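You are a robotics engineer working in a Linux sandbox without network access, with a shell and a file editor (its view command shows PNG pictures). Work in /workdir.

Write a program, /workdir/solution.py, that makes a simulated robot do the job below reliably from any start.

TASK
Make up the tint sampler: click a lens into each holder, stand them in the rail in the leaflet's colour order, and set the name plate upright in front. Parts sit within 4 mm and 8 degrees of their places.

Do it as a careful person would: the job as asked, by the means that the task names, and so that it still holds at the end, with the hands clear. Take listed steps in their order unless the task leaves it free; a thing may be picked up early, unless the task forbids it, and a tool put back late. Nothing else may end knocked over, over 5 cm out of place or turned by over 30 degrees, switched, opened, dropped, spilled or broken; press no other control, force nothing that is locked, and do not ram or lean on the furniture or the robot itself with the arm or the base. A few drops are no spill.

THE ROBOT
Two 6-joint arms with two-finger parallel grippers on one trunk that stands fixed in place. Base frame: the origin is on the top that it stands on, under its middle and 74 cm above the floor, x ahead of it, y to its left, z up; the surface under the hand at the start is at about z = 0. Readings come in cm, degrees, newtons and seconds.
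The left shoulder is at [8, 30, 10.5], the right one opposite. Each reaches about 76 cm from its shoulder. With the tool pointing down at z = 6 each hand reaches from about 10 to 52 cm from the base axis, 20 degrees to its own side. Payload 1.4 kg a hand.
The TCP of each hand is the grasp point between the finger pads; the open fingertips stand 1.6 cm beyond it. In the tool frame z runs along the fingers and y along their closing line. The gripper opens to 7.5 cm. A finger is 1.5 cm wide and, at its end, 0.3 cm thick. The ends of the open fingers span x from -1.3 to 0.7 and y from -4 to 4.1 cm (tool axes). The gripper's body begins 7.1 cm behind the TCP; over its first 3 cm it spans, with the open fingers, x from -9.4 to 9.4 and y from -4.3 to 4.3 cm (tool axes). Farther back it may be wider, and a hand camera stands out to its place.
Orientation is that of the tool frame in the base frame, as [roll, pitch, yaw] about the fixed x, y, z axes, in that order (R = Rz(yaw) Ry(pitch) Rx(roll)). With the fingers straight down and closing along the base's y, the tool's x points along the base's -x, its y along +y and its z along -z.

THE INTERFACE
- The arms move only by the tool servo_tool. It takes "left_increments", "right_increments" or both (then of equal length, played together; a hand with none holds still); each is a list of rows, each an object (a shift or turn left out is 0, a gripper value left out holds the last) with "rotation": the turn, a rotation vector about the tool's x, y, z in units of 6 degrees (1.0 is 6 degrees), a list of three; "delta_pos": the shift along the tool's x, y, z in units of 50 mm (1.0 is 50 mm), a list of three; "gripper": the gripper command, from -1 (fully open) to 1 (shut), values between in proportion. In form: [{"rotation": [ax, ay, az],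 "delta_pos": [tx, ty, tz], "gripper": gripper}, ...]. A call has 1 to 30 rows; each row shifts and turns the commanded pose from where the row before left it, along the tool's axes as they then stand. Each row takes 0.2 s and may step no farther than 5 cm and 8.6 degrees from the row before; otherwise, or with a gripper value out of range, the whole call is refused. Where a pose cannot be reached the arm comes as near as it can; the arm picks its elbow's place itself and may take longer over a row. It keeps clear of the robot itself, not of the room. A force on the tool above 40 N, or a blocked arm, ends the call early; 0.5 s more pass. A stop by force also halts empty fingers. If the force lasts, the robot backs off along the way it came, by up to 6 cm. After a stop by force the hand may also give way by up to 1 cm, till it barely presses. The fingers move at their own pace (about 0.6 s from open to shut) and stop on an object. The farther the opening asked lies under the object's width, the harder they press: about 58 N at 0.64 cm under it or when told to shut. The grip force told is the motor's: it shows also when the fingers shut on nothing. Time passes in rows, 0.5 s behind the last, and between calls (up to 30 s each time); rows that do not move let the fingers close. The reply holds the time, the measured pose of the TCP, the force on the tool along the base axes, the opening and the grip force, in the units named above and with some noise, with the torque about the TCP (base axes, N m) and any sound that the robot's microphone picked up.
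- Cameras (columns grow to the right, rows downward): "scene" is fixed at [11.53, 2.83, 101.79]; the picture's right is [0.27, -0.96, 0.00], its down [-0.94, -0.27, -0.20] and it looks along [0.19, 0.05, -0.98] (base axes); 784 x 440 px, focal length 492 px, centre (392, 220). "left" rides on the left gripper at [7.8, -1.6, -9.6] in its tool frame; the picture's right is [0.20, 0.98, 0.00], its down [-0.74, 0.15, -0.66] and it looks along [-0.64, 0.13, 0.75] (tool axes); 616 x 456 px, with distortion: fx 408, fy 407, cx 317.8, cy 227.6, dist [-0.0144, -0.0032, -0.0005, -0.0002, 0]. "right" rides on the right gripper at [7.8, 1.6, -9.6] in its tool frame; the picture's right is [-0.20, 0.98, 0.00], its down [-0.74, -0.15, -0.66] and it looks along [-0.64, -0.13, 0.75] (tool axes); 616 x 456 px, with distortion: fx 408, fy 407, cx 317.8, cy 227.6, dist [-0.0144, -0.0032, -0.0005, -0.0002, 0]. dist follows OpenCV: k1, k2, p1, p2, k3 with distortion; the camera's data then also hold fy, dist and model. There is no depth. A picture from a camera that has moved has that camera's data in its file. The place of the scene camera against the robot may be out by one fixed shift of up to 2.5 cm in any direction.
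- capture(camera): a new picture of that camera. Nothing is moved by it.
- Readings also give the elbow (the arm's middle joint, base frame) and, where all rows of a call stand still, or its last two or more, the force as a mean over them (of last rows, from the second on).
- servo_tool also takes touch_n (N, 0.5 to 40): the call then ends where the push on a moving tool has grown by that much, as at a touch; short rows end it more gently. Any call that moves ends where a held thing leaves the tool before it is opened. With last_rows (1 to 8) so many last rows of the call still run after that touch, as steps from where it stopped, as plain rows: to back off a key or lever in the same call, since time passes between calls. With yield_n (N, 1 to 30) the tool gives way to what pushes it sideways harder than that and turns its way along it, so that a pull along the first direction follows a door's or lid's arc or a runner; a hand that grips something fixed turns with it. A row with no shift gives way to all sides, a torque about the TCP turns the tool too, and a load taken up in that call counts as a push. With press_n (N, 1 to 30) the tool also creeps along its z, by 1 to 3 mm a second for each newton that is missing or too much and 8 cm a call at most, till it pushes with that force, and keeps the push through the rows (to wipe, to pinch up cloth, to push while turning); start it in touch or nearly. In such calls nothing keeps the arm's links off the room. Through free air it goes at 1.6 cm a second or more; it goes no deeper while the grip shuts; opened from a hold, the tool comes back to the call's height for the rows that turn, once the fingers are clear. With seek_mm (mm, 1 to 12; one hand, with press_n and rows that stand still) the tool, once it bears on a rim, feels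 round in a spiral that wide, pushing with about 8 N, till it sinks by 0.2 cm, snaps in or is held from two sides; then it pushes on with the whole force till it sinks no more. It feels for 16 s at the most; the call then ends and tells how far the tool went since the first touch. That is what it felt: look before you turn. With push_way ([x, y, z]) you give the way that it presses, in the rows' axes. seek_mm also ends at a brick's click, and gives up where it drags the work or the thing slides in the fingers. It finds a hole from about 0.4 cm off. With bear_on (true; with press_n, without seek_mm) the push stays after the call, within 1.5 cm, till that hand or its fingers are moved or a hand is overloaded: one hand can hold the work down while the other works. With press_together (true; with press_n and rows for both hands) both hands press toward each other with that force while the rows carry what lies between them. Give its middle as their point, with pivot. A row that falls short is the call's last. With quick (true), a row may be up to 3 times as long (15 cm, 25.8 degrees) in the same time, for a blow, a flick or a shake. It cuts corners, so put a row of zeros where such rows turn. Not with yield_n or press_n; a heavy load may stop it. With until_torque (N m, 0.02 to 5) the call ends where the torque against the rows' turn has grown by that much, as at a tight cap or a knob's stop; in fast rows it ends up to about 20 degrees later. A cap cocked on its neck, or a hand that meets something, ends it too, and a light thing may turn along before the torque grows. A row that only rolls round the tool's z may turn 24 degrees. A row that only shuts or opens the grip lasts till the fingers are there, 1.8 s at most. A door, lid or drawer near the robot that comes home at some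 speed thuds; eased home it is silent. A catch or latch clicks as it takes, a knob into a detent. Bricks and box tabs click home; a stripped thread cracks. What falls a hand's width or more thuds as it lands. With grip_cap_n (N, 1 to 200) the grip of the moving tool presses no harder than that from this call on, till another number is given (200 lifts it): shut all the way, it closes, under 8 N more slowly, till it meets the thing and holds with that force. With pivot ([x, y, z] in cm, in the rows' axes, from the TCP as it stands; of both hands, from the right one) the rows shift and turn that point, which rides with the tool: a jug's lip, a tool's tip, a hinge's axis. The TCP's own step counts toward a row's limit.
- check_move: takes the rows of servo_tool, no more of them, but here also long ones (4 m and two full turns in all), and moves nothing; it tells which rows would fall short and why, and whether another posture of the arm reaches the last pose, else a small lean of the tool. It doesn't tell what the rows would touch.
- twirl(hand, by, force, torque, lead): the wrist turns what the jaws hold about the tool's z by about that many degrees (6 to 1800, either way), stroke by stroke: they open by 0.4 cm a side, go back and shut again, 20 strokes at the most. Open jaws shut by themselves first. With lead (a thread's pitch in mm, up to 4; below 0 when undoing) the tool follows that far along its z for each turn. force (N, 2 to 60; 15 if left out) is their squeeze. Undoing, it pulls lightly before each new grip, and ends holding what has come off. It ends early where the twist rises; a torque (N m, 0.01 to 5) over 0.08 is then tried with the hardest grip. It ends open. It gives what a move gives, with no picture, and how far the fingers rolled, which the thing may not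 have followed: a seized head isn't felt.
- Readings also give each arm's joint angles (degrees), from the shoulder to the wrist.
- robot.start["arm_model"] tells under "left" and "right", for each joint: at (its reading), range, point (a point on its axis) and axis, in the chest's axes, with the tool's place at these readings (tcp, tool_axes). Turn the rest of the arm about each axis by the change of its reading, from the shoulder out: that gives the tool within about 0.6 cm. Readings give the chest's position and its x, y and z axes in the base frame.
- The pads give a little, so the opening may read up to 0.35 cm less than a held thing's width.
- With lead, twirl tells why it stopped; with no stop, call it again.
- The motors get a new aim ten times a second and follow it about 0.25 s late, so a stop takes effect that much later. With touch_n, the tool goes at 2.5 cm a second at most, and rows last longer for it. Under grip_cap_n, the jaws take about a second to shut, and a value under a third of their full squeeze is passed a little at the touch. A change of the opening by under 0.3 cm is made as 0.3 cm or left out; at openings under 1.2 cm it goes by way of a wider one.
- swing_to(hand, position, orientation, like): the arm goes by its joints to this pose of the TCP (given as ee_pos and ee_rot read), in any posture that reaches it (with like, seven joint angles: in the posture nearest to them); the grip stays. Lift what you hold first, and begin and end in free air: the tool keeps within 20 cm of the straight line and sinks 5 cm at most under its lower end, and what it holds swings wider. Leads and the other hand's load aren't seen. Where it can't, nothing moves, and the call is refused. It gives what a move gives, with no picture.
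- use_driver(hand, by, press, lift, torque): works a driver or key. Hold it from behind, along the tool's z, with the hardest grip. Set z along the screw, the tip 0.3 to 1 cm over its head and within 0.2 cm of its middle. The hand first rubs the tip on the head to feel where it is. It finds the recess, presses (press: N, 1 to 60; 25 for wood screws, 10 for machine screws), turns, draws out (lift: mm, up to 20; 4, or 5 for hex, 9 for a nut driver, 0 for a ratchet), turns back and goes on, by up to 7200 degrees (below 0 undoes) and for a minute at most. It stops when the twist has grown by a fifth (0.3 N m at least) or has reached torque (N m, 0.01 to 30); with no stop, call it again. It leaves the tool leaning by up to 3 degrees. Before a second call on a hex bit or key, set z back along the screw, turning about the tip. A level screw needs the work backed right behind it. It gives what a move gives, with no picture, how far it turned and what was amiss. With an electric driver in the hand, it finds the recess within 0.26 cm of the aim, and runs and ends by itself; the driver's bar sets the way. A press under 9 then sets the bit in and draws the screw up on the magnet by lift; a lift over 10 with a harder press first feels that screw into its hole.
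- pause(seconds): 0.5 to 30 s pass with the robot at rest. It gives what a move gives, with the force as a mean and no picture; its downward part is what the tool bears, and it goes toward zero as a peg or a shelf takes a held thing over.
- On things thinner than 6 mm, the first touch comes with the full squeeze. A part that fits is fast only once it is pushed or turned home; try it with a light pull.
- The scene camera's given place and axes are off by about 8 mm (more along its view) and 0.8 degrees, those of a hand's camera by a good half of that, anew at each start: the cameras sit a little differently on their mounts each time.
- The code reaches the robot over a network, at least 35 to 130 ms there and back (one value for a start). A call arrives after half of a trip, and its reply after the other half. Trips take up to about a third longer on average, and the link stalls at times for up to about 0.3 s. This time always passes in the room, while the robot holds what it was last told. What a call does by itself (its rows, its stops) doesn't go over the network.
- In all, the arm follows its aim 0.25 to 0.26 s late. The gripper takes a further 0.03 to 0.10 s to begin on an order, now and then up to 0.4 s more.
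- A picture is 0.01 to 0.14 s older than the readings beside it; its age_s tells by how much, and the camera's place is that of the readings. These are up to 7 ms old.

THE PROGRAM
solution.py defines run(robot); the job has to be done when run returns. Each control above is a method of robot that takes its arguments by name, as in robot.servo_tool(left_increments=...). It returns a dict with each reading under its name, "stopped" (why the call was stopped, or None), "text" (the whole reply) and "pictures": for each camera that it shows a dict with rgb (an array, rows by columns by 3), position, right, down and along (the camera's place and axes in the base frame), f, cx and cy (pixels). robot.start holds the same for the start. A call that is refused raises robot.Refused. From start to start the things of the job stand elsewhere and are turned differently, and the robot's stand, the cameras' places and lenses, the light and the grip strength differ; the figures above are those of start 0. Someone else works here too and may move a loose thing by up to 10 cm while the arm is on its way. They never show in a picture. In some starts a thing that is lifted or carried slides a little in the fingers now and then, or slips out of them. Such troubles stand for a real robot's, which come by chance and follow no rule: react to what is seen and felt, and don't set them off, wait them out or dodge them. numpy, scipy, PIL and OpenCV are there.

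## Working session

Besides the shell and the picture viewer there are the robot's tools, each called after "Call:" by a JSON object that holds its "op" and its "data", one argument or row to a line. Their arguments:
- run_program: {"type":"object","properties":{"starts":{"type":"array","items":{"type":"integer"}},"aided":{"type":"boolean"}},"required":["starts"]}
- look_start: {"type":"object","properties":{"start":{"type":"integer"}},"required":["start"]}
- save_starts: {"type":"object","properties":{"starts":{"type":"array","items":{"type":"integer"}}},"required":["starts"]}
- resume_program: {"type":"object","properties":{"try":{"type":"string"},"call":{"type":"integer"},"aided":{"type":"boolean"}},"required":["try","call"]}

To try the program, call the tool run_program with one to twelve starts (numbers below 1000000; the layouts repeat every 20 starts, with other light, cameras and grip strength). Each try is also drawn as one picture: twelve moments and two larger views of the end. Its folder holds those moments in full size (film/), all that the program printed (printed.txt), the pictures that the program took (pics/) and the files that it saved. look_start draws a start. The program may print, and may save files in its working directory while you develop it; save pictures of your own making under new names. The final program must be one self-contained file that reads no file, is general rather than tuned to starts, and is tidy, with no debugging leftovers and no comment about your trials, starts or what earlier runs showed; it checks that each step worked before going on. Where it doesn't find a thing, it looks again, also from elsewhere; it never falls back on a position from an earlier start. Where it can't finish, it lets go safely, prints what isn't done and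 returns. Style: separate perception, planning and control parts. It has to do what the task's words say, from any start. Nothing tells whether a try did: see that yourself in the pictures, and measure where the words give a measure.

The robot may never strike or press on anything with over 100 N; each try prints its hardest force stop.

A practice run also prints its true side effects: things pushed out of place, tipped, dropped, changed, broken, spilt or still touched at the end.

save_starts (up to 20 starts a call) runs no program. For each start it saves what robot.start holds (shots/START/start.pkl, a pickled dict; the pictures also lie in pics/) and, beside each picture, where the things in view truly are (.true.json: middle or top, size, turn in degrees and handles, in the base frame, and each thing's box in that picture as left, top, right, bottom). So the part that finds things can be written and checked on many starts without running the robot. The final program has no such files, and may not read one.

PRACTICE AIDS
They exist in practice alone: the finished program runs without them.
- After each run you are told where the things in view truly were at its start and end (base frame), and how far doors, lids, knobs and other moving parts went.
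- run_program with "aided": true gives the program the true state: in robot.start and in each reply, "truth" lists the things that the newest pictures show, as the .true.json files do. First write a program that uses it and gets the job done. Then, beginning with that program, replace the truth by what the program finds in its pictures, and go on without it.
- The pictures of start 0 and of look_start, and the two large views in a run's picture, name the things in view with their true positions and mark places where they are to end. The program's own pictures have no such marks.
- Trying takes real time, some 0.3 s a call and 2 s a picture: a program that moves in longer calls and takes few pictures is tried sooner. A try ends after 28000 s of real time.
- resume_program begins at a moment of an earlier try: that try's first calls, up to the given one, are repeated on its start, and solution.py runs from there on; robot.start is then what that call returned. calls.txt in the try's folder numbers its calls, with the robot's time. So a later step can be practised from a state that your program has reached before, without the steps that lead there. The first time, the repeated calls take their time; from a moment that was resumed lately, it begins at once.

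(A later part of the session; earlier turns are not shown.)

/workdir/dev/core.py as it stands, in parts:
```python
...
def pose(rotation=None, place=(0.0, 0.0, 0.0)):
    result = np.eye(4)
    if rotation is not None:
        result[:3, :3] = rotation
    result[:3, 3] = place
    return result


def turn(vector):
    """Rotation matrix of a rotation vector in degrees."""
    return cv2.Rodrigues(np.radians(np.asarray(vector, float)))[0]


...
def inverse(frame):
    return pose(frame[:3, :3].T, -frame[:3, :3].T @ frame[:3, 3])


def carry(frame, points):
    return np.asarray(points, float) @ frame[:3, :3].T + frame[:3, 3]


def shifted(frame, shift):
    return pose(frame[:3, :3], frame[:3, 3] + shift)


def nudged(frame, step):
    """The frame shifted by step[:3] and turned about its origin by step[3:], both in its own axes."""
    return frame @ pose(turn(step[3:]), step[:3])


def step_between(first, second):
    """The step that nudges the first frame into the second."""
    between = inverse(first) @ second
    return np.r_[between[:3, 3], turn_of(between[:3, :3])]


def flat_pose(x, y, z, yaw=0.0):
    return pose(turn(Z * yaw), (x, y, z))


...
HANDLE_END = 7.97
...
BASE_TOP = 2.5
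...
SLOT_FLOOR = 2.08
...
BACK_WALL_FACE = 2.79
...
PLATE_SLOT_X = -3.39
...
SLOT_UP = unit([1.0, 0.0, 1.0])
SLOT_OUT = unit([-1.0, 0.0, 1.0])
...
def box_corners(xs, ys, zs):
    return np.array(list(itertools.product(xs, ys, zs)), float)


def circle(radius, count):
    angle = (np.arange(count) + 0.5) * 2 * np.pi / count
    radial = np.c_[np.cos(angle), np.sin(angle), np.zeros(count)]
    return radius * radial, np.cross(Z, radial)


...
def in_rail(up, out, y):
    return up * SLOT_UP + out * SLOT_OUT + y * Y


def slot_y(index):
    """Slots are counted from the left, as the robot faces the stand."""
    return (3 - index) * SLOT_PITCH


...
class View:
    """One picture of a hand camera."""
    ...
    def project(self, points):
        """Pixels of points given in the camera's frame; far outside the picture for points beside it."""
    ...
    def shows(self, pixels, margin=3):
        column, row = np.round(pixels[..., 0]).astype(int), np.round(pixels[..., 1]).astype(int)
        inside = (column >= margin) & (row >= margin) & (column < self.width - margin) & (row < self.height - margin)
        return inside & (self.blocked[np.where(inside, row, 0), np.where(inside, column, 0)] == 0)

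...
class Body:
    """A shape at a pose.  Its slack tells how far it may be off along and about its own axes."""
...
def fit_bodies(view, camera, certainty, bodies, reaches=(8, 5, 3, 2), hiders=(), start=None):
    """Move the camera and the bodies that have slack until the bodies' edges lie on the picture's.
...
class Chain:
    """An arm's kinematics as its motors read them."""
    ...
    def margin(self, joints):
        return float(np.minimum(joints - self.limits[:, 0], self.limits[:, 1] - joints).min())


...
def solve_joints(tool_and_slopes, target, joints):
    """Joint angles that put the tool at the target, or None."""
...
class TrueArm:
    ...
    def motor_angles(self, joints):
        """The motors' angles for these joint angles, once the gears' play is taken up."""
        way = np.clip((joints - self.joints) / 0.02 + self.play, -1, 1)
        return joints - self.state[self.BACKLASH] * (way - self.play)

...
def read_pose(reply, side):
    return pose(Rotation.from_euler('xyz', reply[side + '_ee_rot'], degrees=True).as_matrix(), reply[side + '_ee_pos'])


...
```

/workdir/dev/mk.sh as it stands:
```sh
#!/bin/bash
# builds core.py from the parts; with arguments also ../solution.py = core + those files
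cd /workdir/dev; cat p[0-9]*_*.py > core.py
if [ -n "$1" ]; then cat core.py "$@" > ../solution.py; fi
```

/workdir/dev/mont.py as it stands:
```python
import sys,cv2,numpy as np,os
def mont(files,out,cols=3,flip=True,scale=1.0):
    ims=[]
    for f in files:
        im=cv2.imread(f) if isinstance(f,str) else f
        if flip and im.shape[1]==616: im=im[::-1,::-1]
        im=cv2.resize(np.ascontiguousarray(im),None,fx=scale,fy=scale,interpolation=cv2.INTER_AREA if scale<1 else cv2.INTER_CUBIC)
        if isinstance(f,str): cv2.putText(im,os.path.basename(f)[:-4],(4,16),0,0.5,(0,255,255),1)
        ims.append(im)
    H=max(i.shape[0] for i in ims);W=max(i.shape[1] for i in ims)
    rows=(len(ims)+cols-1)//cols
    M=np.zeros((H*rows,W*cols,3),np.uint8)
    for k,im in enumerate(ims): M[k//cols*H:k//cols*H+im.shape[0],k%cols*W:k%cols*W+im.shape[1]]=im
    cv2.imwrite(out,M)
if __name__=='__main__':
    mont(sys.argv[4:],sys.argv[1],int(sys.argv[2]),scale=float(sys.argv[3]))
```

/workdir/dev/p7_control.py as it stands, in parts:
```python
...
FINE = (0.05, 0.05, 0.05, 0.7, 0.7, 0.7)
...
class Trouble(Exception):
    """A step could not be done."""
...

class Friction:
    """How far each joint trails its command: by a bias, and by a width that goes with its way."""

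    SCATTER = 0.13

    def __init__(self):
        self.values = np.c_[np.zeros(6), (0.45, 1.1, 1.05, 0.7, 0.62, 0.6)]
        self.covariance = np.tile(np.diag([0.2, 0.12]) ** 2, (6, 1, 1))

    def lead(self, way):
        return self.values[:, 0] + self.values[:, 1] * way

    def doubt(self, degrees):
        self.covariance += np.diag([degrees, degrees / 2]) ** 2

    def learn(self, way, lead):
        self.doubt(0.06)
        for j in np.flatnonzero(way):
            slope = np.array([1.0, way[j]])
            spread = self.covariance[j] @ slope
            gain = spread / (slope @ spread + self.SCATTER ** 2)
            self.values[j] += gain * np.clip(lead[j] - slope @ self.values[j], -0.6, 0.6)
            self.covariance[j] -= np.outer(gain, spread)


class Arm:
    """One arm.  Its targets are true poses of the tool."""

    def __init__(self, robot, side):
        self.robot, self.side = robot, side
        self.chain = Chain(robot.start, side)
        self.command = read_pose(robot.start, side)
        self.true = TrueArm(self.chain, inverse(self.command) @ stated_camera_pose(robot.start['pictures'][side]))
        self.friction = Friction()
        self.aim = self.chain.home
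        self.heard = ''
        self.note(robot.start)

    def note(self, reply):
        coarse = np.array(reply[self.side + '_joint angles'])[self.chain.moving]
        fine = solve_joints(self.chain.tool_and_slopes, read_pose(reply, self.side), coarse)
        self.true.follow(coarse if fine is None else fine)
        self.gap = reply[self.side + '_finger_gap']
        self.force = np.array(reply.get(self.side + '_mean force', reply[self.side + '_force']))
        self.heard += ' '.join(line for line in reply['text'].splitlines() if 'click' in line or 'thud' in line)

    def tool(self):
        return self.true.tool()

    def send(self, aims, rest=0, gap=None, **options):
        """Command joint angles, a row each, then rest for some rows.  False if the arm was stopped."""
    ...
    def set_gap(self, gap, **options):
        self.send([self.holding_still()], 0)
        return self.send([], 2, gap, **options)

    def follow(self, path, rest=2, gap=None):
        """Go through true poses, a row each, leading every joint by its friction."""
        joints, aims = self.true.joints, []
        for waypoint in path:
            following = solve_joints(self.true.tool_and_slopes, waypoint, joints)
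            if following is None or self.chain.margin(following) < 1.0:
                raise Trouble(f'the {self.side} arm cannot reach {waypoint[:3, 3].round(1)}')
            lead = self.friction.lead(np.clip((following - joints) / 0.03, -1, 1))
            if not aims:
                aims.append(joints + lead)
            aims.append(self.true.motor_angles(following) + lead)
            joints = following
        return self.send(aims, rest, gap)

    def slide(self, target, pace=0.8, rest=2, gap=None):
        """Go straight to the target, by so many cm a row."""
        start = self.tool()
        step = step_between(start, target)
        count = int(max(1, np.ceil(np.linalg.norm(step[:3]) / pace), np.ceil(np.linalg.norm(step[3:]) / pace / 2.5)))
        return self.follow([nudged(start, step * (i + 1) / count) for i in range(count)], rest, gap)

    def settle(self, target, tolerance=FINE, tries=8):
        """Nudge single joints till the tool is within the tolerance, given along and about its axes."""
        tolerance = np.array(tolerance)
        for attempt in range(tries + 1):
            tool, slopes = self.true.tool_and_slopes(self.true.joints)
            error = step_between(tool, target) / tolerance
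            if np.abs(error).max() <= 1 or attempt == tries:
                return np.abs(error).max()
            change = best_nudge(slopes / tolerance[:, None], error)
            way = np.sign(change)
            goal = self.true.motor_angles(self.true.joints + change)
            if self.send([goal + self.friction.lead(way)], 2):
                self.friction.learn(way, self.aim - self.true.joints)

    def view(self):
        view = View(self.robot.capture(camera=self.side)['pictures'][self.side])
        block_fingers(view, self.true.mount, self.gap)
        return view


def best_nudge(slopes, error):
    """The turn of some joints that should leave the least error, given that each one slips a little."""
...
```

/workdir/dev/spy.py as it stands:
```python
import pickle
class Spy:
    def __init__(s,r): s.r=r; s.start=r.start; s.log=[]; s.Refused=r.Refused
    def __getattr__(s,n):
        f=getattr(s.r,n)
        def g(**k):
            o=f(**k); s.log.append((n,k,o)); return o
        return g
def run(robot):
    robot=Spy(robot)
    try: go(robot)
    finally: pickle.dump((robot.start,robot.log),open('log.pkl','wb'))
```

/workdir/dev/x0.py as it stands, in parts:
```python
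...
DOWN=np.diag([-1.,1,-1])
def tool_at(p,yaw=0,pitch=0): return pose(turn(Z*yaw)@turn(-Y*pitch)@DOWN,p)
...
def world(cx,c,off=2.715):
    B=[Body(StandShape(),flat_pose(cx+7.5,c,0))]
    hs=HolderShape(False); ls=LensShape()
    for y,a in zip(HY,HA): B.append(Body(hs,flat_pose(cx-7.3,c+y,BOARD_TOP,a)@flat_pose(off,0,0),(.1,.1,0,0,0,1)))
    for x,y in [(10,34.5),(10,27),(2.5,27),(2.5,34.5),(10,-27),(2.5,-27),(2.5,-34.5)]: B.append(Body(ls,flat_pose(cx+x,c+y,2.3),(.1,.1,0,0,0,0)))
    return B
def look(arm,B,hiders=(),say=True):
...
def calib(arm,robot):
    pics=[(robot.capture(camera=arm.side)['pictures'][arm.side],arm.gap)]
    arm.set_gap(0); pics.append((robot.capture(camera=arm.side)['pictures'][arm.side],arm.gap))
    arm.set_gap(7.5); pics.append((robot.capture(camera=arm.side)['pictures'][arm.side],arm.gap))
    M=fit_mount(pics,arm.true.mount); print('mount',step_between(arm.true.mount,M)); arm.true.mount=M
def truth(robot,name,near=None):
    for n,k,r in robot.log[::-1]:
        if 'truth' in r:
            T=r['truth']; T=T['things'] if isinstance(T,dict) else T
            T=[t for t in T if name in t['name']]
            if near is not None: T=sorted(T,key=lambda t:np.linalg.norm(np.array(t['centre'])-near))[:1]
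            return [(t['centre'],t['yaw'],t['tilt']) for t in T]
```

View /workdir/dev/z.png

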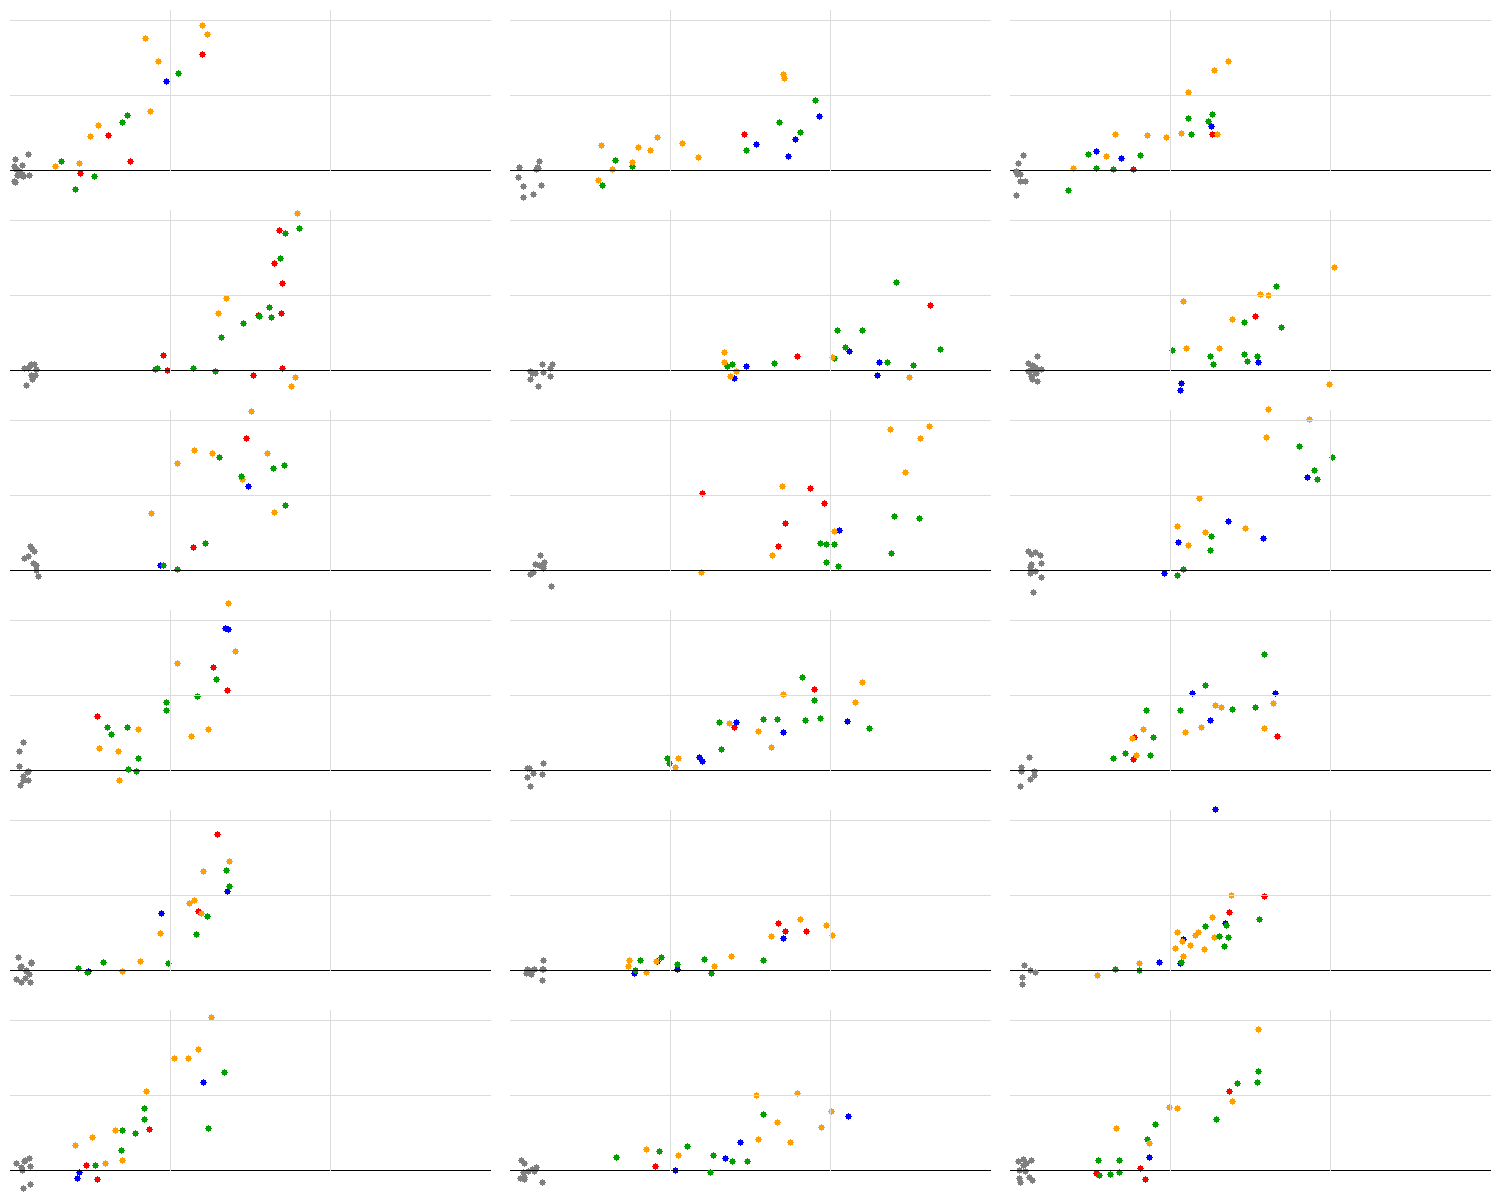

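```bash
cd /workdir/dev && export OMP_NUM_THREADS=1 OPENBLAS_NUM_THREADS=1 && cat > a5.py <<'EOF'
from core import *
import pickle,sys
np.set_printoptions(precision=2,suppress=True,linewidth=200)
def load(path,h,n0,n1):
    st,log=pickle.load(open(path,'rb')); ch=Chain(st,h); C=read_pose(st,h); q=ch.home; qc=q; out=[]; t=0
    for n,k,r in log[:n1]:
        if n not in('servo_tool','pause'): continue
        if r['stopped']: break
        A=[qc]
        for row in k.get(h+'_increments',[]):
            C=nudged(C,np.r_[np.array(row.get('delta_pos',[0,0,0]))*5,np.array(row.get('rotation',[0,0,0]))*6]); qc=solve_joints(ch.tool_and_slopes,C,qc); A.append(qc)
        q1=solve_joints(ch.tool_and_slopes,read_pose(r,h),np.array(r[h+'_joint angles'])[ch.moving])
        out.append((q,np.array(A),q1,r['clock']-t)); q=q1; t=r['clock']
    return out[n0:]
for name,D in (('007',load('../runs/007_start0/log.pkl','right',0,46)),('010L',[d for d in load('../runs/010_start0/log.pkl','left',201,301)]),('008',load('../runs/008_start3/log.pkl','left',60,99))):
  for j in range(6):
    def sim(p):
        tau,d,wp,wm=p; res=[]; prev=None
        for q0,A,q1,T in D:
            n=len(A)-1; dt=0.02; ts=np.arange(0,n*0.2+0.5,dt); c=np.interp(ts-d,np.arange(n+1)*0.2,A[:,j]); q=q0[j]
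            c=np.r_[[A[0,j]]*5,c]
            for x in c:
                e=x-q; q+=(max(e-wp,0)+min(e+wm,0))*(1-np.exp(-dt/tau))
            res.append(q-q1[j])
        return np.array(res)
    o=least_squares(sim,[0.25,0.1,0.7,0.7],bounds=([0.03,0,0,0],[1,0.4,2,2]),loss='soft_l1',f_scale=0.2,diff_step=0.02)
    print(name,j,o.x,'rms',o.fun.std().round(2))
EOF
python3 a5.py
```

```text
007 0 [0.25 0.   0.4  0.3 ] rms 0.11
007 1 [0.23 0.   1.03 1.08] rms 0.23
007 2 [0.2  0.06 0.82 0.98] rms 0.22
007 3 [0.17 0.36 0.65 0.72] rms 0.28
007 4 [0.23 0.23 0.76 0.59] rms 0.16
007 5 [0.18 0.32 0.65 0.57] rms 0.12
010L 0 [0.27 0.01 0.29 0.47] rms 0.11
010L 1 [0.28 0.09 0.89 1.12] rms 0.11
010L 2 [0.24 0.   0.55 1.06] rms 0.17
010L 3 [0.36 0.   0.51 0.48] rms 0.12
010L 4 [0.52 0.   0.57 0.74] rms 0.08
010L 5 [0.31 0.   0.41 0.57] rms 0.11
008 0 [0.07 0.4  0.42 0.53] rms 0.11
008 1 [0.16 0.   1.14 1.39] rms 0.14
008 2 [0.19 0.4  0.97 1.34] rms 0.2
008 3 [0.24 0.16 0.78 0.81] rms 0.19
008 4 [0.26 0.   0.69 0.78] rms 0.16
008 5 [0.15 0.4  0.48 0.69] rms 0.14
```

```bash
cd /workdir/dev && export OMP_NUM_THREADS=1 OPENBLAS_NUM_THREADS=1 && cat > v1.py <<'EOF'
from core import *
import pickle
from mont import mont
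D=pickle.load(open('d1q.pkl','rb')); ims=[]
for d in D:
    if d['h']!='right' or d['sup']<0.7: continue
    v=View(d['pic']); P=np.array([d['cx']-7.5,-3-34.5,2.6]); u=v.project(carry(inverse(d['C']),P))
    if v.shows(u,30):
        im=v.rgb[:,:,::-1].copy()
        for p in v.project(carry(inverse(d['C']),P+box_corners((-6,6),(-.15,.15),(-1.7,1.7)))): cv2.circle(im,tuple(int(round(x)) for x in p),1,(0,0,255),-1)
        im=np.ascontiguousarray(im[::-1,::-1]); cv2.putText(im,f"{d['s']} {d['i']}",(5,20),0,0.6,(0,255,255),2); ims.append(im)
print(len(ims)); mont(ims[:9],'z.png',3,flip=False)
EOF
python3 v1.py
```

```text
4
```

View /workdir/dev/z.png

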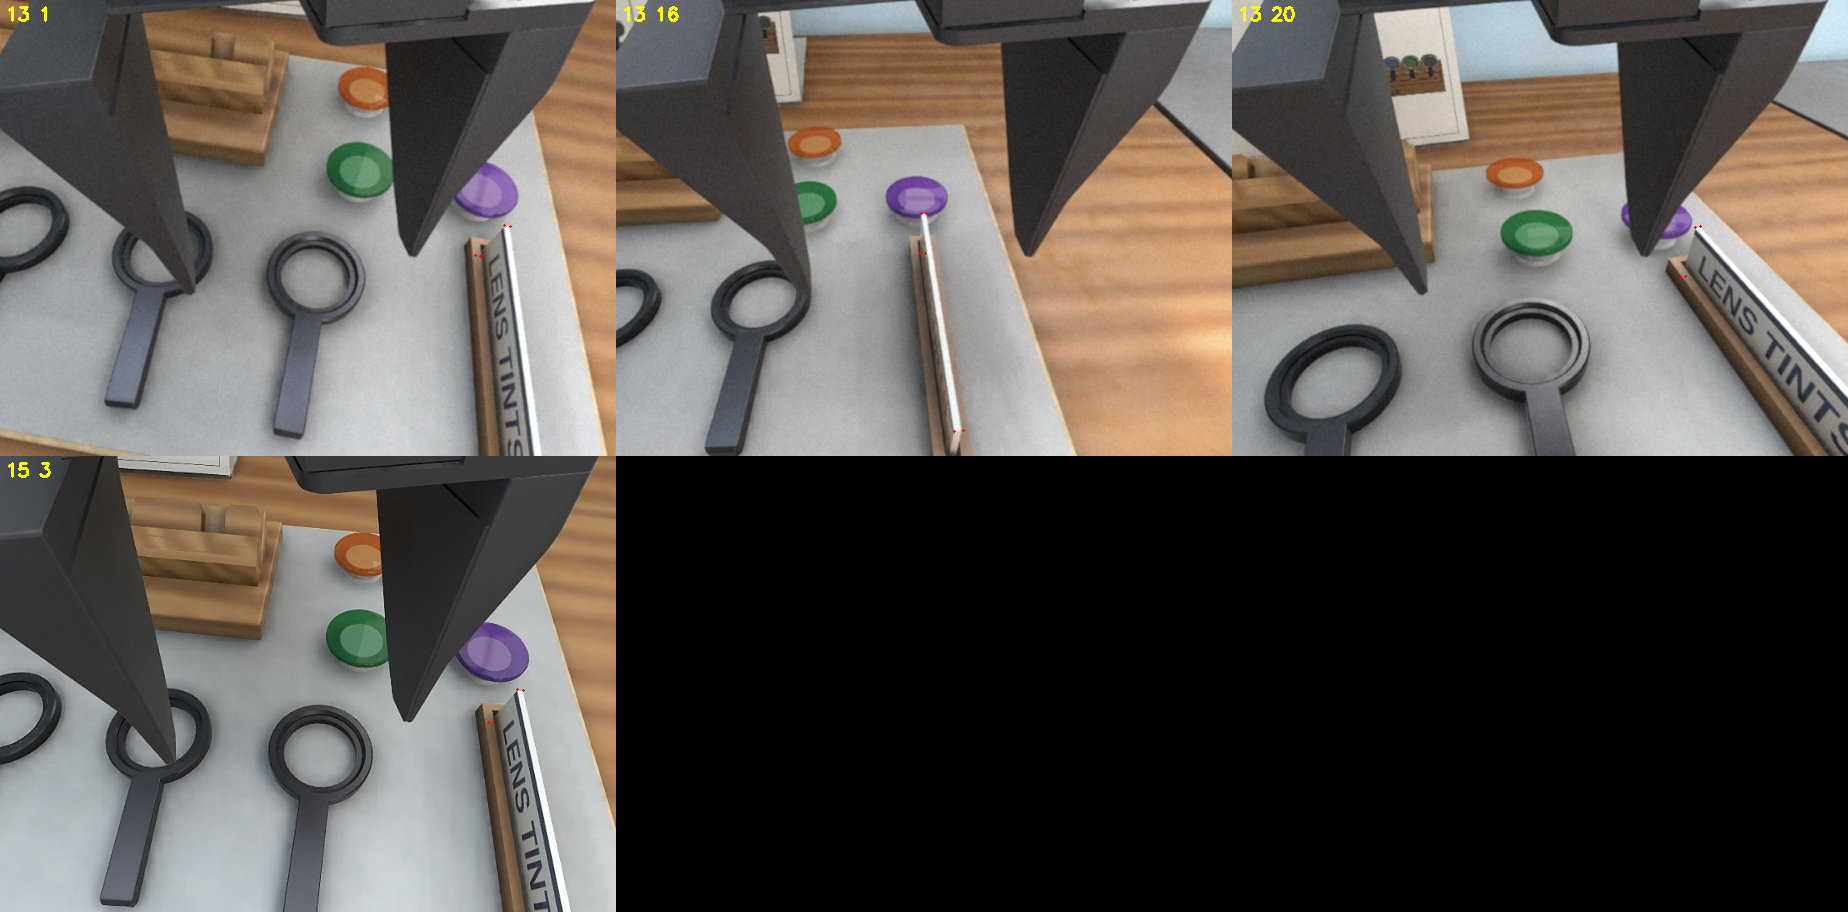

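```bash
cd /workdir/dev && python3 - <<'EOF'
s=open('p7_control.py').read()
a=s.index('class Friction:'); b=s.index('class Arm:')
s=s[:a]+'''class Friction:
    """How far each joint trails its command, and what kick frees it for a small step."""

    WIDTH = np.array([0.42, 1.08, 1.0, 0.68, 0.65, 0.58])
    LATE_ROWS = np.array([0.0, 0.0, 0.0, 1.2, 1.2, 1.2])
    SCATTER = 0.1
    KICK_YIELD = np.array([0.3, 0.35, 0.55, 0.4, 0.3, 0.35])
    LARGEST_KICK = 0.5

    def __init__(self):
        self.values = np.c_[np.zeros(6), self.WIDTH]
        self.covariance = np.tile(np.diag([0.2, 0.12]) ** 2, (6, 1, 1))
        self.breakaway = np.tile([0.2, 0.6, 0.4, 0.3, 0.55, 0.3], (2, 1)).T

    def lead(self, way):
        return self.values[:, 0] + self.values[:, 1] * way

    def kick(self, change):
        """The lead that, kept up for one row, moves each joint by this much."""
        way = np.sign(change)
        return self.lead(way) + way * self.breakaway[range(6), (way > 0).astype(int)] + change / self.KICK_YIELD

    def doubt(self, degrees):
        self.covariance += np.diag([degrees, degrees / 2]) ** 2

    def learn_lead(self, way, lead):
        self.doubt(0.05)
        for j in np.flatnonzero(way):
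            slope = np.array([1.0, way[j]])
            spread = self.covariance[j] @ slope
            gain = spread / (slope @ spread + 0.18 ** 2)
            self.values[j] += gain * np.clip(lead[j] - slope @ self.values[j], -0.6, 0.6)
            self.covariance[j] -= np.outer(gain, spread)

    def learn_kick(self, asked, moved):
        for j in np.flatnonzero(asked):
            way = np.sign(asked[j])
            lacking = np.clip(way * (asked[j] - moved[j]) / self.KICK_YIELD[j], -0.6, 0.6)
            self.breakaway[j, int(way > 0)] += 0.45 * lacking
        self.breakaway = np.clip(self.breakaway, -0.3, 1.5)


'''+s[b:]
a=s.index('    def follow(self, path'); b=s.index('    def slide(')
s=s[:a]+'''    def follow(self, path, rest=2, gap=None, free=True):
        """Go through true poses, a row each, leading every joint by its friction and its lateness."""
        route = [self.true.joints]
        for waypoint in path:
            joints = solve_joints(self.true.tool_and_slopes, waypoint, route[-1])
            if joints is None or self.chain.margin(joints) < 1.0:
                raise Trouble(f'the {self.side} arm cannot reach {waypoint[:3, 3].round(1)}')
            route.append(joints)
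        ways = np.clip(np.diff(route, axis=0) / 0.03, -1, 1)
        aims = np.array([self.true.motor_angles(joints) + self.friction.lead(way)
                         for joints, way in zip(route, np.r_[ways[:1], ways])])
        rows = np.arange(len(aims))
        aims = np.array([np.interp(rows + late, rows, aim) for aim, late in zip(aims.T, Friction.LATE_ROWS)]).T
        went = self.send(aims, rest, gap)
        if went and free and rest:
            moving = np.abs(route[-1] - route[max(0, len(route) - 5)]) > 0.8
            self.friction.learn_lead(np.trunc(ways[-1]) * moving, self.aim - self.true.joints)
        return went

'''+s[b:]
s=s.replace("def slide(self, target, pace=0.8, rest=2, gap=None):","def slide(self, target, pace=0.8, rest=2, gap=None, free=True):").replace("for i in range(count)], rest, gap)","for i in range(count)], rest, gap, free)")
a=s.index('            change = best_nudge'); b=s.index('    def view(')
s=s[:a]+'''            before = self.true.joints
            change = self.true.motor_angles(before + best_nudge(slopes / tolerance[:, None], error)) - before
            kicked = np.abs(change) < Friction.LARGEST_KICK
            way = np.sign(change) * ~kicked
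            last = before + change * ~kicked + self.friction.lead(way)
            if not self.send([np.where(kicked, before + self.friction.kick(change), last), last], int(way.any())):
                return np.inf
            self.friction.learn_lead(way, self.aim - self.true.joints)
            self.friction.learn_kick(change * kicked, self.true.joints - before)

'''+s[b:]
s=s.replace("tolerance=FINE, tries=8","tolerance=FINE, tries=12")
s=s.replace("""        self.heard += ' '.join(line for line in reply['text'].splitlines() if 'click' in line or 'thud' in line)""","""        self.heard += str(reply.get('heard', ''))""")
open('p7_control.py','w').write(s)
EOF
cat >> x0.py <<'EOF'
def st(a,robot,T,tol=FINE,say=True):
    n=len(robot.log); e0=step_between(a.tool(),T); e=a.settle(T,tol)
    if say: print('settle from',e0,'calls',len(robot.log)-n,'left',round(e,2))
EOF
cat > e5.py <<'EOF'
def go(robot):
    a=Arm(robot,'right'); B=world(36,7); stand=B[0].frame
    a.slide(tool_at((26,-20,13)),2.5); calib(a,robot); look(a,B)
    for p,y in (((24,-8,12),15),((34,-22,10),0),((30,-12,8),-20)):
        a.slide(tool_at(p,y),2.5); look(a,B)
    for holder,slot in ((B[7],6),(B[5],4),(B[6],5)):
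        print('=====',slot)
        G=tool_at((-HANDLE_END+3.9,0,1.48+0.12))
        a.slide(shifted(holder.frame@G,Z*4),2,gap=3.5); look(a,B)
        T=holder.frame@G; a.slide(T,0.5); st(a,robot,T); look(a,B); T=holder.frame@G; st(a,robot,T)
        a.set_gap(0); a.send([],2); print('gap',a.gap,step_between(T,a.tool()))
        a.slide(shifted(T,Z*3),0.5); v=a.view(); B.remove(holder)
        held=Body(holder.shape,inverse(G),(.2,.05,.15,1,3,1)); fit_bodies(v,a.true.mount,None,[held],(8,5,3,2))
        print('held',step_between(inverse(G),held.frame),round(held.support,2),'world',carry(a.tool()@held.frame,(-2.715,0,.4)),truth(robot,'holder',a.tool()[:3,3]))
        def at(up,out): return stand@pose(np.c_[SLOT_UP,Y,SLOT_OUT],in_rail(SLOT_FLOOR+HANDLE_END+up,BACK_WALL_FACE+0.02+out,slot_y(slot)))@inverse(held.frame)
        a.slide(tool_at((32,at(0,0)[1,3],11),0,15),2); look(a,B,[Body(holder.shape,a.tool()@held.frame)])
        a.slide(at(3.4,4),1.5); v=look(a,B,[Body(holder.shape,a.tool()@held.frame)])
        a.slide(at(3.4,0.15),0.6); v=look(a,B,[Body(holder.shape,a.tool()@held.frame)]); 
        h0=held.frame; fit_bodies(v,a.true.mount,None,[held],(5,3,2)); print('held moved',step_between(h0,held.frame),round(held.support,2))
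        st(a,robot,at(3.4,0.15),(0.15,.07,.07,.7,.7,.7))
        for up,out in ((2.4,0.1),(1.6,0.03),(0.9,0.0),(0.3,0),(-0.1,0)):
            a.slide(at(up,out),0.25,free=False); print(up,step_between(a.tool(),at(up,out)),a.force,a.heard)
            if up==1.6: st(a,robot,at(up,out),(0.15,.07,.07,.7,.7,.7))
        a.view(); want=carry(at(0,0)@held.frame,(-2.715,0,.4)); print('want',want,truth(robot,'holder',want))
        a.set_gap(2.6); a.slide(at(0,5),0.6); a.view(); print('released',truth(robot,'holder',want))
        B.append(Body(holder.shape,at(0,0)@held.frame)); a.slide(tool_at((30,-10,10),0,10),2)
    print('===== plate')
    P=flat_pose(28.5,-27.5,0.9); G=pose(turn(-Y*15)@DOWN,(-1.5,0,3.4-1.3))@pose(place=(0,0,-1.48))
    a.slide(tool_at((26,-22,10),0,5),2); a.view(); a.slide(tool_at((30,-33,10),0,5),2); a.view()
    a.slide(shifted(P@G,Z*4),2,gap=3); look(a,B); a.slide(P@G,0.5); st(a,robot,P@G); a.view(); a.set_gap(0); a.send([],2); print('gap',a.gap); a.view(); print(truth(robot,'plate'))
    a.slide(shifted(P@G,Z*3),0.4); a.view(); print(truth(robot,'plate'),a.tool()@inverse(G))
    a.slide(shifted(flat_pose(30,-15,6,30)@G,Z*0),1.5); a.view()
    Q=stand@flat_pose(PLATE_SLOT_X,0,BASE_TOP,90)
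    a.slide(shifted(Q@G,(-4,-2,4)),1.5); look(a,B)
    a.slide(shifted(Q@G,Z*2),0.6); look(a,B); print(truth(robot,'plate'),a.tool()@inverse(G))
    a.slide(shifted(Q@G,Z*0.9),0.3); st(a,robot,shifted(Q@G,Z*0.9)); look(a,B); print(truth(robot,'plate'),Q[:3,3])
    for z in (0.5,0.2,-0.1):
        a.slide(shifted(Q@G,Z*z),0.15,free=False); print(z,step_between(a.tool(),shifted(Q@G,Z*z)),a.force)
    a.view(); print(truth(robot,'plate')); a.set_gap(1.6); a.slide(shifted(Q@G,Z*4),0.5); a.view(); print(truth(robot,'plate'))
    a.slide(tool_at((28,-5,11),15,10),2); a.view()
EOF
./mk.sh spy.py x0.py e5.py
```

```text
(no output)
```

Call:
{"op": "run_program", "data": {
  "starts": [0],
  "aided": true
}}

```text
start 0: the program ran to its end; ended at 218 s after 161 calls; force stops 0; side effects: none; picture: runs/011_start0/film.png
truly, at the start (base frame, cm): black lens holder middle [28.7, 32.1, 1.3], turned -87.0 degrees; black lens holder middle [28.7, 24.0, 1.3], turned -94.0 degrees; black lens holder middle [28.7, 15.3, 1.3], turned -88.0 degrees; black lens holder middle [28.7, 7.0, 1.3], turned -90.0 degrees; black lens holder middle [28.7, -1.3, 1.3], turned -93.0 degrees; black lens holder middle [28.7, -10.0, 1.3], turned -86.0 degrees; black lens holder middle [28.7, -18.1, 1.3], turned -92.0 degrees; cream name plate middle [28.5, -27.5, 2.6], turned 0.0 degrees; yellow lens middle [46.0, 41.5, 2.3], turned -90.0 degrees; orange lens middle [46.0, -20.0, 2.3], turned -90.0 degrees; pink lens middle [38.5, 34.0, 2.3], turned -90.0 degrees; purple lens middle [38.5, -27.5, 2.3], turned -90.0 degrees; blue lens middle [46.0, 34.0, 2.3], turned -90.0 degrees; green lens middle [38.5, -20.0, 2.3], turned -90.0 degrees; grey lens middle [38.5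, 41.5, 2.3], turned -90.0 degrees; oak sample stand middle [43.5, 7.0, 3.5], turned -90.0 degrees
truly, at the end (base frame, cm): black lens holder middle [28.7, 32.1, 1.3], turned -87.0 degrees; black lens holder middle [28.7, 24.0, 1.3], turned -94.0 degrees; black lens holder middle [28.7, 15.3, 1.3], turned -88.0 degrees; black lens holder middle [28.7, 7.0, 1.3], turned -90.0 degrees; black lens holder middle [47.0, 1.1, 7.9], turned -91.0 degrees; black lens holder middle [46.9, -4.8, 7.8], turned -92.0 degrees; black lens holder middle [46.5, -10.4, 7.4], turned -90.0 degrees; cream name plate middle [40.4, 6.8, 4.2], turned 90.0 degrees; yellow lens middle [46.0, 41.5, 2.3], turned -90.0 degrees; orange lens middle [46.0, -20.0, 2.3], turned -90.0 degrees; pink lens middle [38.5, 34.0, 2.3], turned -90.0 degrees; purple lens middle [38.5, -27.5, 2.3], turned -90.0 degrees; blue lens middle [46.0, 34.0, 2.3], turned -90.0 degrees; green lens middle [38.5, -20.0, 2.3], turned -90.0 degrees; grey lens middle [38.5, 41.5, 2.3], turned -90.0 degrees; lens sample board middle [36.0, 7.0, 1.1], turned -90.0 degrees
  0.03 -0.48 -0.46 -0.48  0.02] [2.94 1.61 0.17] 
settle from [-0.28  0.03 -0.48 -0.46 -0.48  0.02] calls 3 left 0.46
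0.9 [ 0.48  0.07  0.05  0.11  0.76 -0.65] [3.53 2.73 0.84] 
0.3 [ 0.63  0.05 -0.36  0.16  1.33 -1.22] [4.08 2.15 0.86] 
-0.1 [ 0.99  0.03 -0.27  0.26  1.5  -1.69] [ 5.65  2.61 -0.46] 
want [46.42  1.2   7.46] [([47.0, 1.0, 8.0], -92.0, 44)]
released [([47.0, 1.0, 7.9], -92.0, 43)]
===== 5
look 0.81 [-0.06  0.03 -0.05 -0.03  0.02  0.28]
settle from [ 0.01  0.01  0.02 -0.06 -0.13 -0.21] calls 0 left 0.41
look 0.79 [-0.02  0.    0.01  0.   -0.   -0.05]
settle from [ 0.04  0.    0.01 -0.06 -0.12 -0.34] calls 0 left 0.86
gap 1.29 [-0.05  0.01 -0.04  0.05  0.05  0.29]
held [ 0.06 -0.02 -0.1  -0.09 -2.21  0.91] 0.76 world [ 28.54 -10.08   4.17] [([28.6, -10.1, 4.4], -86.0, 0)]
look 0.76 [ 0.03 -0.03  0.03  0.03  0.11 -0.14]
look 0.56 [-0.02  0.06 -0.    0.39 -0.58 -0.31]
look 0.53 [ 0.02  0.05 -0.01  0.07 -0.25  0.23]
held moved [ 0.05 -0.01 -0.06  0.01 -0.89  0.13] 0.85
settle from [-0.3  -0.01 -0.14  0.13  0.28  0.46] calls 5 left 0.63
2.4 [ 0.1   0.18 -0.16 -0.37  0.1  -0.2 ] [2.66 1.94 0.06] 
1.6 [ 0.01  0.1  -0.05 -0.05  0.02 -0.06] [2.79 1.97 0.28] 
settle from [ 0.01  0.1  -0.05 -0.05  0.02 -0.06] calls 7 left 0.64
0.9 [ 0.43  0.14 -0.22  0.08  0.67 -0.57] [3.12 2.04 0.25] 
0.3 [ 0.87  0.12 -0.16 -0.17  1.95 -1.12] [4.27 1.27 0.42] 
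-0.1 [ 0.91  0.05 -0.34 -0.03  1.85 -1.16] [3.68 0.3  0.67] 
want [46.42 -4.6   7.46] [([47.0, -4.8, 8.0], -91.0, 44)]
released [([47.0, -4.8, 7.9], -92.0, 43)]
===== plate
look 0.9 [-0.09  0.04  0.28 -0.06 -0.13 -0.02]
settle from [-0.05  0.03 -0.2   0.05 -0.33 -0.19] calls 6 left 0.49
gap 0.19
[([28.5, -27.5, 2.6], 0.0, 0)]
[([28.3, -27.7, 5.5], 0.0, 0)] [[  1.     0.    -0.    28.39]
 [ -0.     1.     0.   -27.64]
 [  0.    -0.     1.     3.84]
 [  0.     0.     0.     1.  ]]
look 0.61 [-0.09 -0.04  0.13  0.65 -0.17  0.22]
look 0.71 [ 0.09 -0.07 -0.2   0.24  0.17 -0.03]
[([40.2, 6.8, 6.7], 91.0, 0)] [[-0.   -1.   -0.01 39.95]
 [ 1.   -0.    0.    6.82]
 [-0.   -0.01  1.    5.05]
 [ 0.    0.    0.    1.  ]]
settle from [ 0.01 -0.09  0.09 -0.08 -0.09 -0.1 ] calls 2 left 0.73
look 0.72 [-0.05 -0.02 -0.14  0.12  0.06 -0.21]
[([40.4, 7.0, 5.2], 91.0, 0)] [40.11  7.    2.5 ]
0.5 [-0.23 -0.03 -0.37  0.24 -0.05 -0.2 ] [-2.55 -2.27 -0.93]
0.2 [-0.25  0.02  0.09 -0.15 -0.66 -0.06] [-2.61 -3.35 -0.98]
-0.1 [-0.19 -0.02  0.29 -0.43 -0.2  -0.03] [3.88 2.66 3.39]
[([40.4, 6.8, 4.2], 90.0, 0)]
[([40.4, 6.8, 4.2], 90.0, 0)]
```

```bash
cd /workdir && head -48 runs/011_start0/printed.txt; ls runs/011_start0/pics/*_right.png | wc -l; python3 dev/mont.py dev/m1.png 4 0.7 $(ls runs/011_start0/pics/*_right.png | sed -n '9,16p;22,24p;32,44p')
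```

```text
mount [-0.06 -0.13  0.36 -0.15  0.11 -0.35]
look 0.97 [-0.02 -0.37  0.08  1.52  2.01 -0.39]
look 0.93 [ 0.08 -0.29 -0.03  0.16 -0.17 -0.31]
look 0.98 [-0.08 -0.05 -0.04 -0.17 -0.03  0.06]
look 0.94 [-0.2   0.05 -0.05  0.2   0.17 -0.02]
===== 6
look 0.93 [ 0.04  0.04  0.01 -0.    0.34  0.12]
settle from [-0.07 -0.03 -0.07 -0.01 -0.02  0.17] calls 1 left 0.76
look 0.83 [ 0.   -0.09 -0.05  0.21  0.14  0.23]
settle from [ 0.01  0.03  0.06 -0.28  0.38 -0.94] calls 1 left 0.59
gap 1.29 [-0.05  0.04 -0.01 -0.03 -0.27 -0.01]
held [ 0.11 -0.04 -0.08  0.15 -1.96  0.33] 0.85 world [ 28.78 -18.12   4.24] [([28.8, -18.1, 4.4], -92.0, 0)]
look 0.91 [-0.07 -0.05  0.04  0.02 -0.09 -0.15]
look 0.9 [-0.05  0.07 -0.05 -0.18 -0.09 -0.05]
look 0.84 [ 0.04  0.06  0.01 -0.2   0.22 -0.21]
held moved [ 0.05 -0.01 -0.09  0.   -0.56  0.23] 0.88
settle from [-0.21  0.06 -0.08  0.16 -0.17  0.36] calls 1 left 0.79
2.4 [-0.19  0.04 -0.19 -0.24 -0.33  0.35] [3.08 1.41 0.56] 
1.6 [-0.01  0.05 -0.13 -0.16 -0.4   0.13] [2.71 1.46 0.65] 
settle from [-0.01  0.05 -0.13 -0.16 -0.4   0.13] calls 1 left 0.98
0.9 [ 0.32  0.03 -0.21 -0.24  0.63 -0.14] [3.18 1.32 0.49] 
0.3 [ 0.62 -0.   -0.29  0.14  1.   -0.53] [ 4.6   1.01 -0.42] 
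-0.1 [ 0.83  0.   -0.28 -0.29  1.39 -0.76] [ 5.08  1.08 -0.03] 
want [ 46.42 -10.4    7.46] [([47.0, -10.5, 7.9], -92.0, 44)]
released [([46.5, -10.5, 7.4], -90.0, 44)]
===== 4
look 0.85 [-0.1  -0.03 -0.    0.07  0.   -0.04]
settle from [ 0.05 -0.01  0.1   0.36  0.35 -0.15] calls 3 left 0.55
look 0.88 [ 0.13  0.01  0.03 -0.06  0.01 -0.07]
settle from [-0.08 -0.05 -0.02  0.34 -0.06 -0.1 ] calls 5 left 0.65
gap 1.29 [ 0.01 -0.02  0.03 -0.08 -0.2   0.41]
held [ 0.07 -0.02 -0.11  0.   -1.72  0.72] 0.73 world [28.59 -1.42  3.83] [([28.7, -1.4, 4.0], -92.0, 0)]
look 0.87 [-0.07 -0.06 -0.    0.12  0.18 -0.13]
look 0.82 [ 0.06  0.07 -0.01 -0.19 -0.1  -0.17]
look 0.76 [-0.05 -0.   -0.01  0.09 -0.27 -0.19]
held moved [ 0.07 -0.01 -0.08 -0.01 -1.16  0.23] 0.85
settle from [0.04 0.09 0.01 0.27 1.16 0.43] calls 1 left 0.96
2.4 [-0.31  0.07 -0.42 -0.62 -0.24 -0.1 ] [3.15 2.71 0.61] 
1.6 [-0.28  0.03 -0.48 -0.46 -0.48  0.02] [2.94 1.61 0.17] 
settle from [-0.28  0.03 -0.48 -0.46 -0.48  0.02] calls 3 left 0.46
0.9 [ 0.48  0.07  0.05  0.11  0.76 -0.65] [3.53 2.73 0.84] 
0.3 [ 0.63  0.05 -0.36  0.16  1.33 -1.22] [4.08 2.15 0.86] 
-0.1 [ 0.99  0.03 -0.27  0.26  1.5  -1.69] [ 5.65  2.61 -0.46] 
want [46.42  1.2   7.46] [([47.0, 1.0, 8.0], -92.0, 44)]
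released [([47.0, 1.0, 7.9], -92.0, 43)]
===== 5
look 0.81 [-0.06  0.03 -0.05 -0.03  0.02  0.28]
settle from [ 0.01  0.01  0.02 -0.06 -0.13 -0.21] calls 0 left 0.41
45
```

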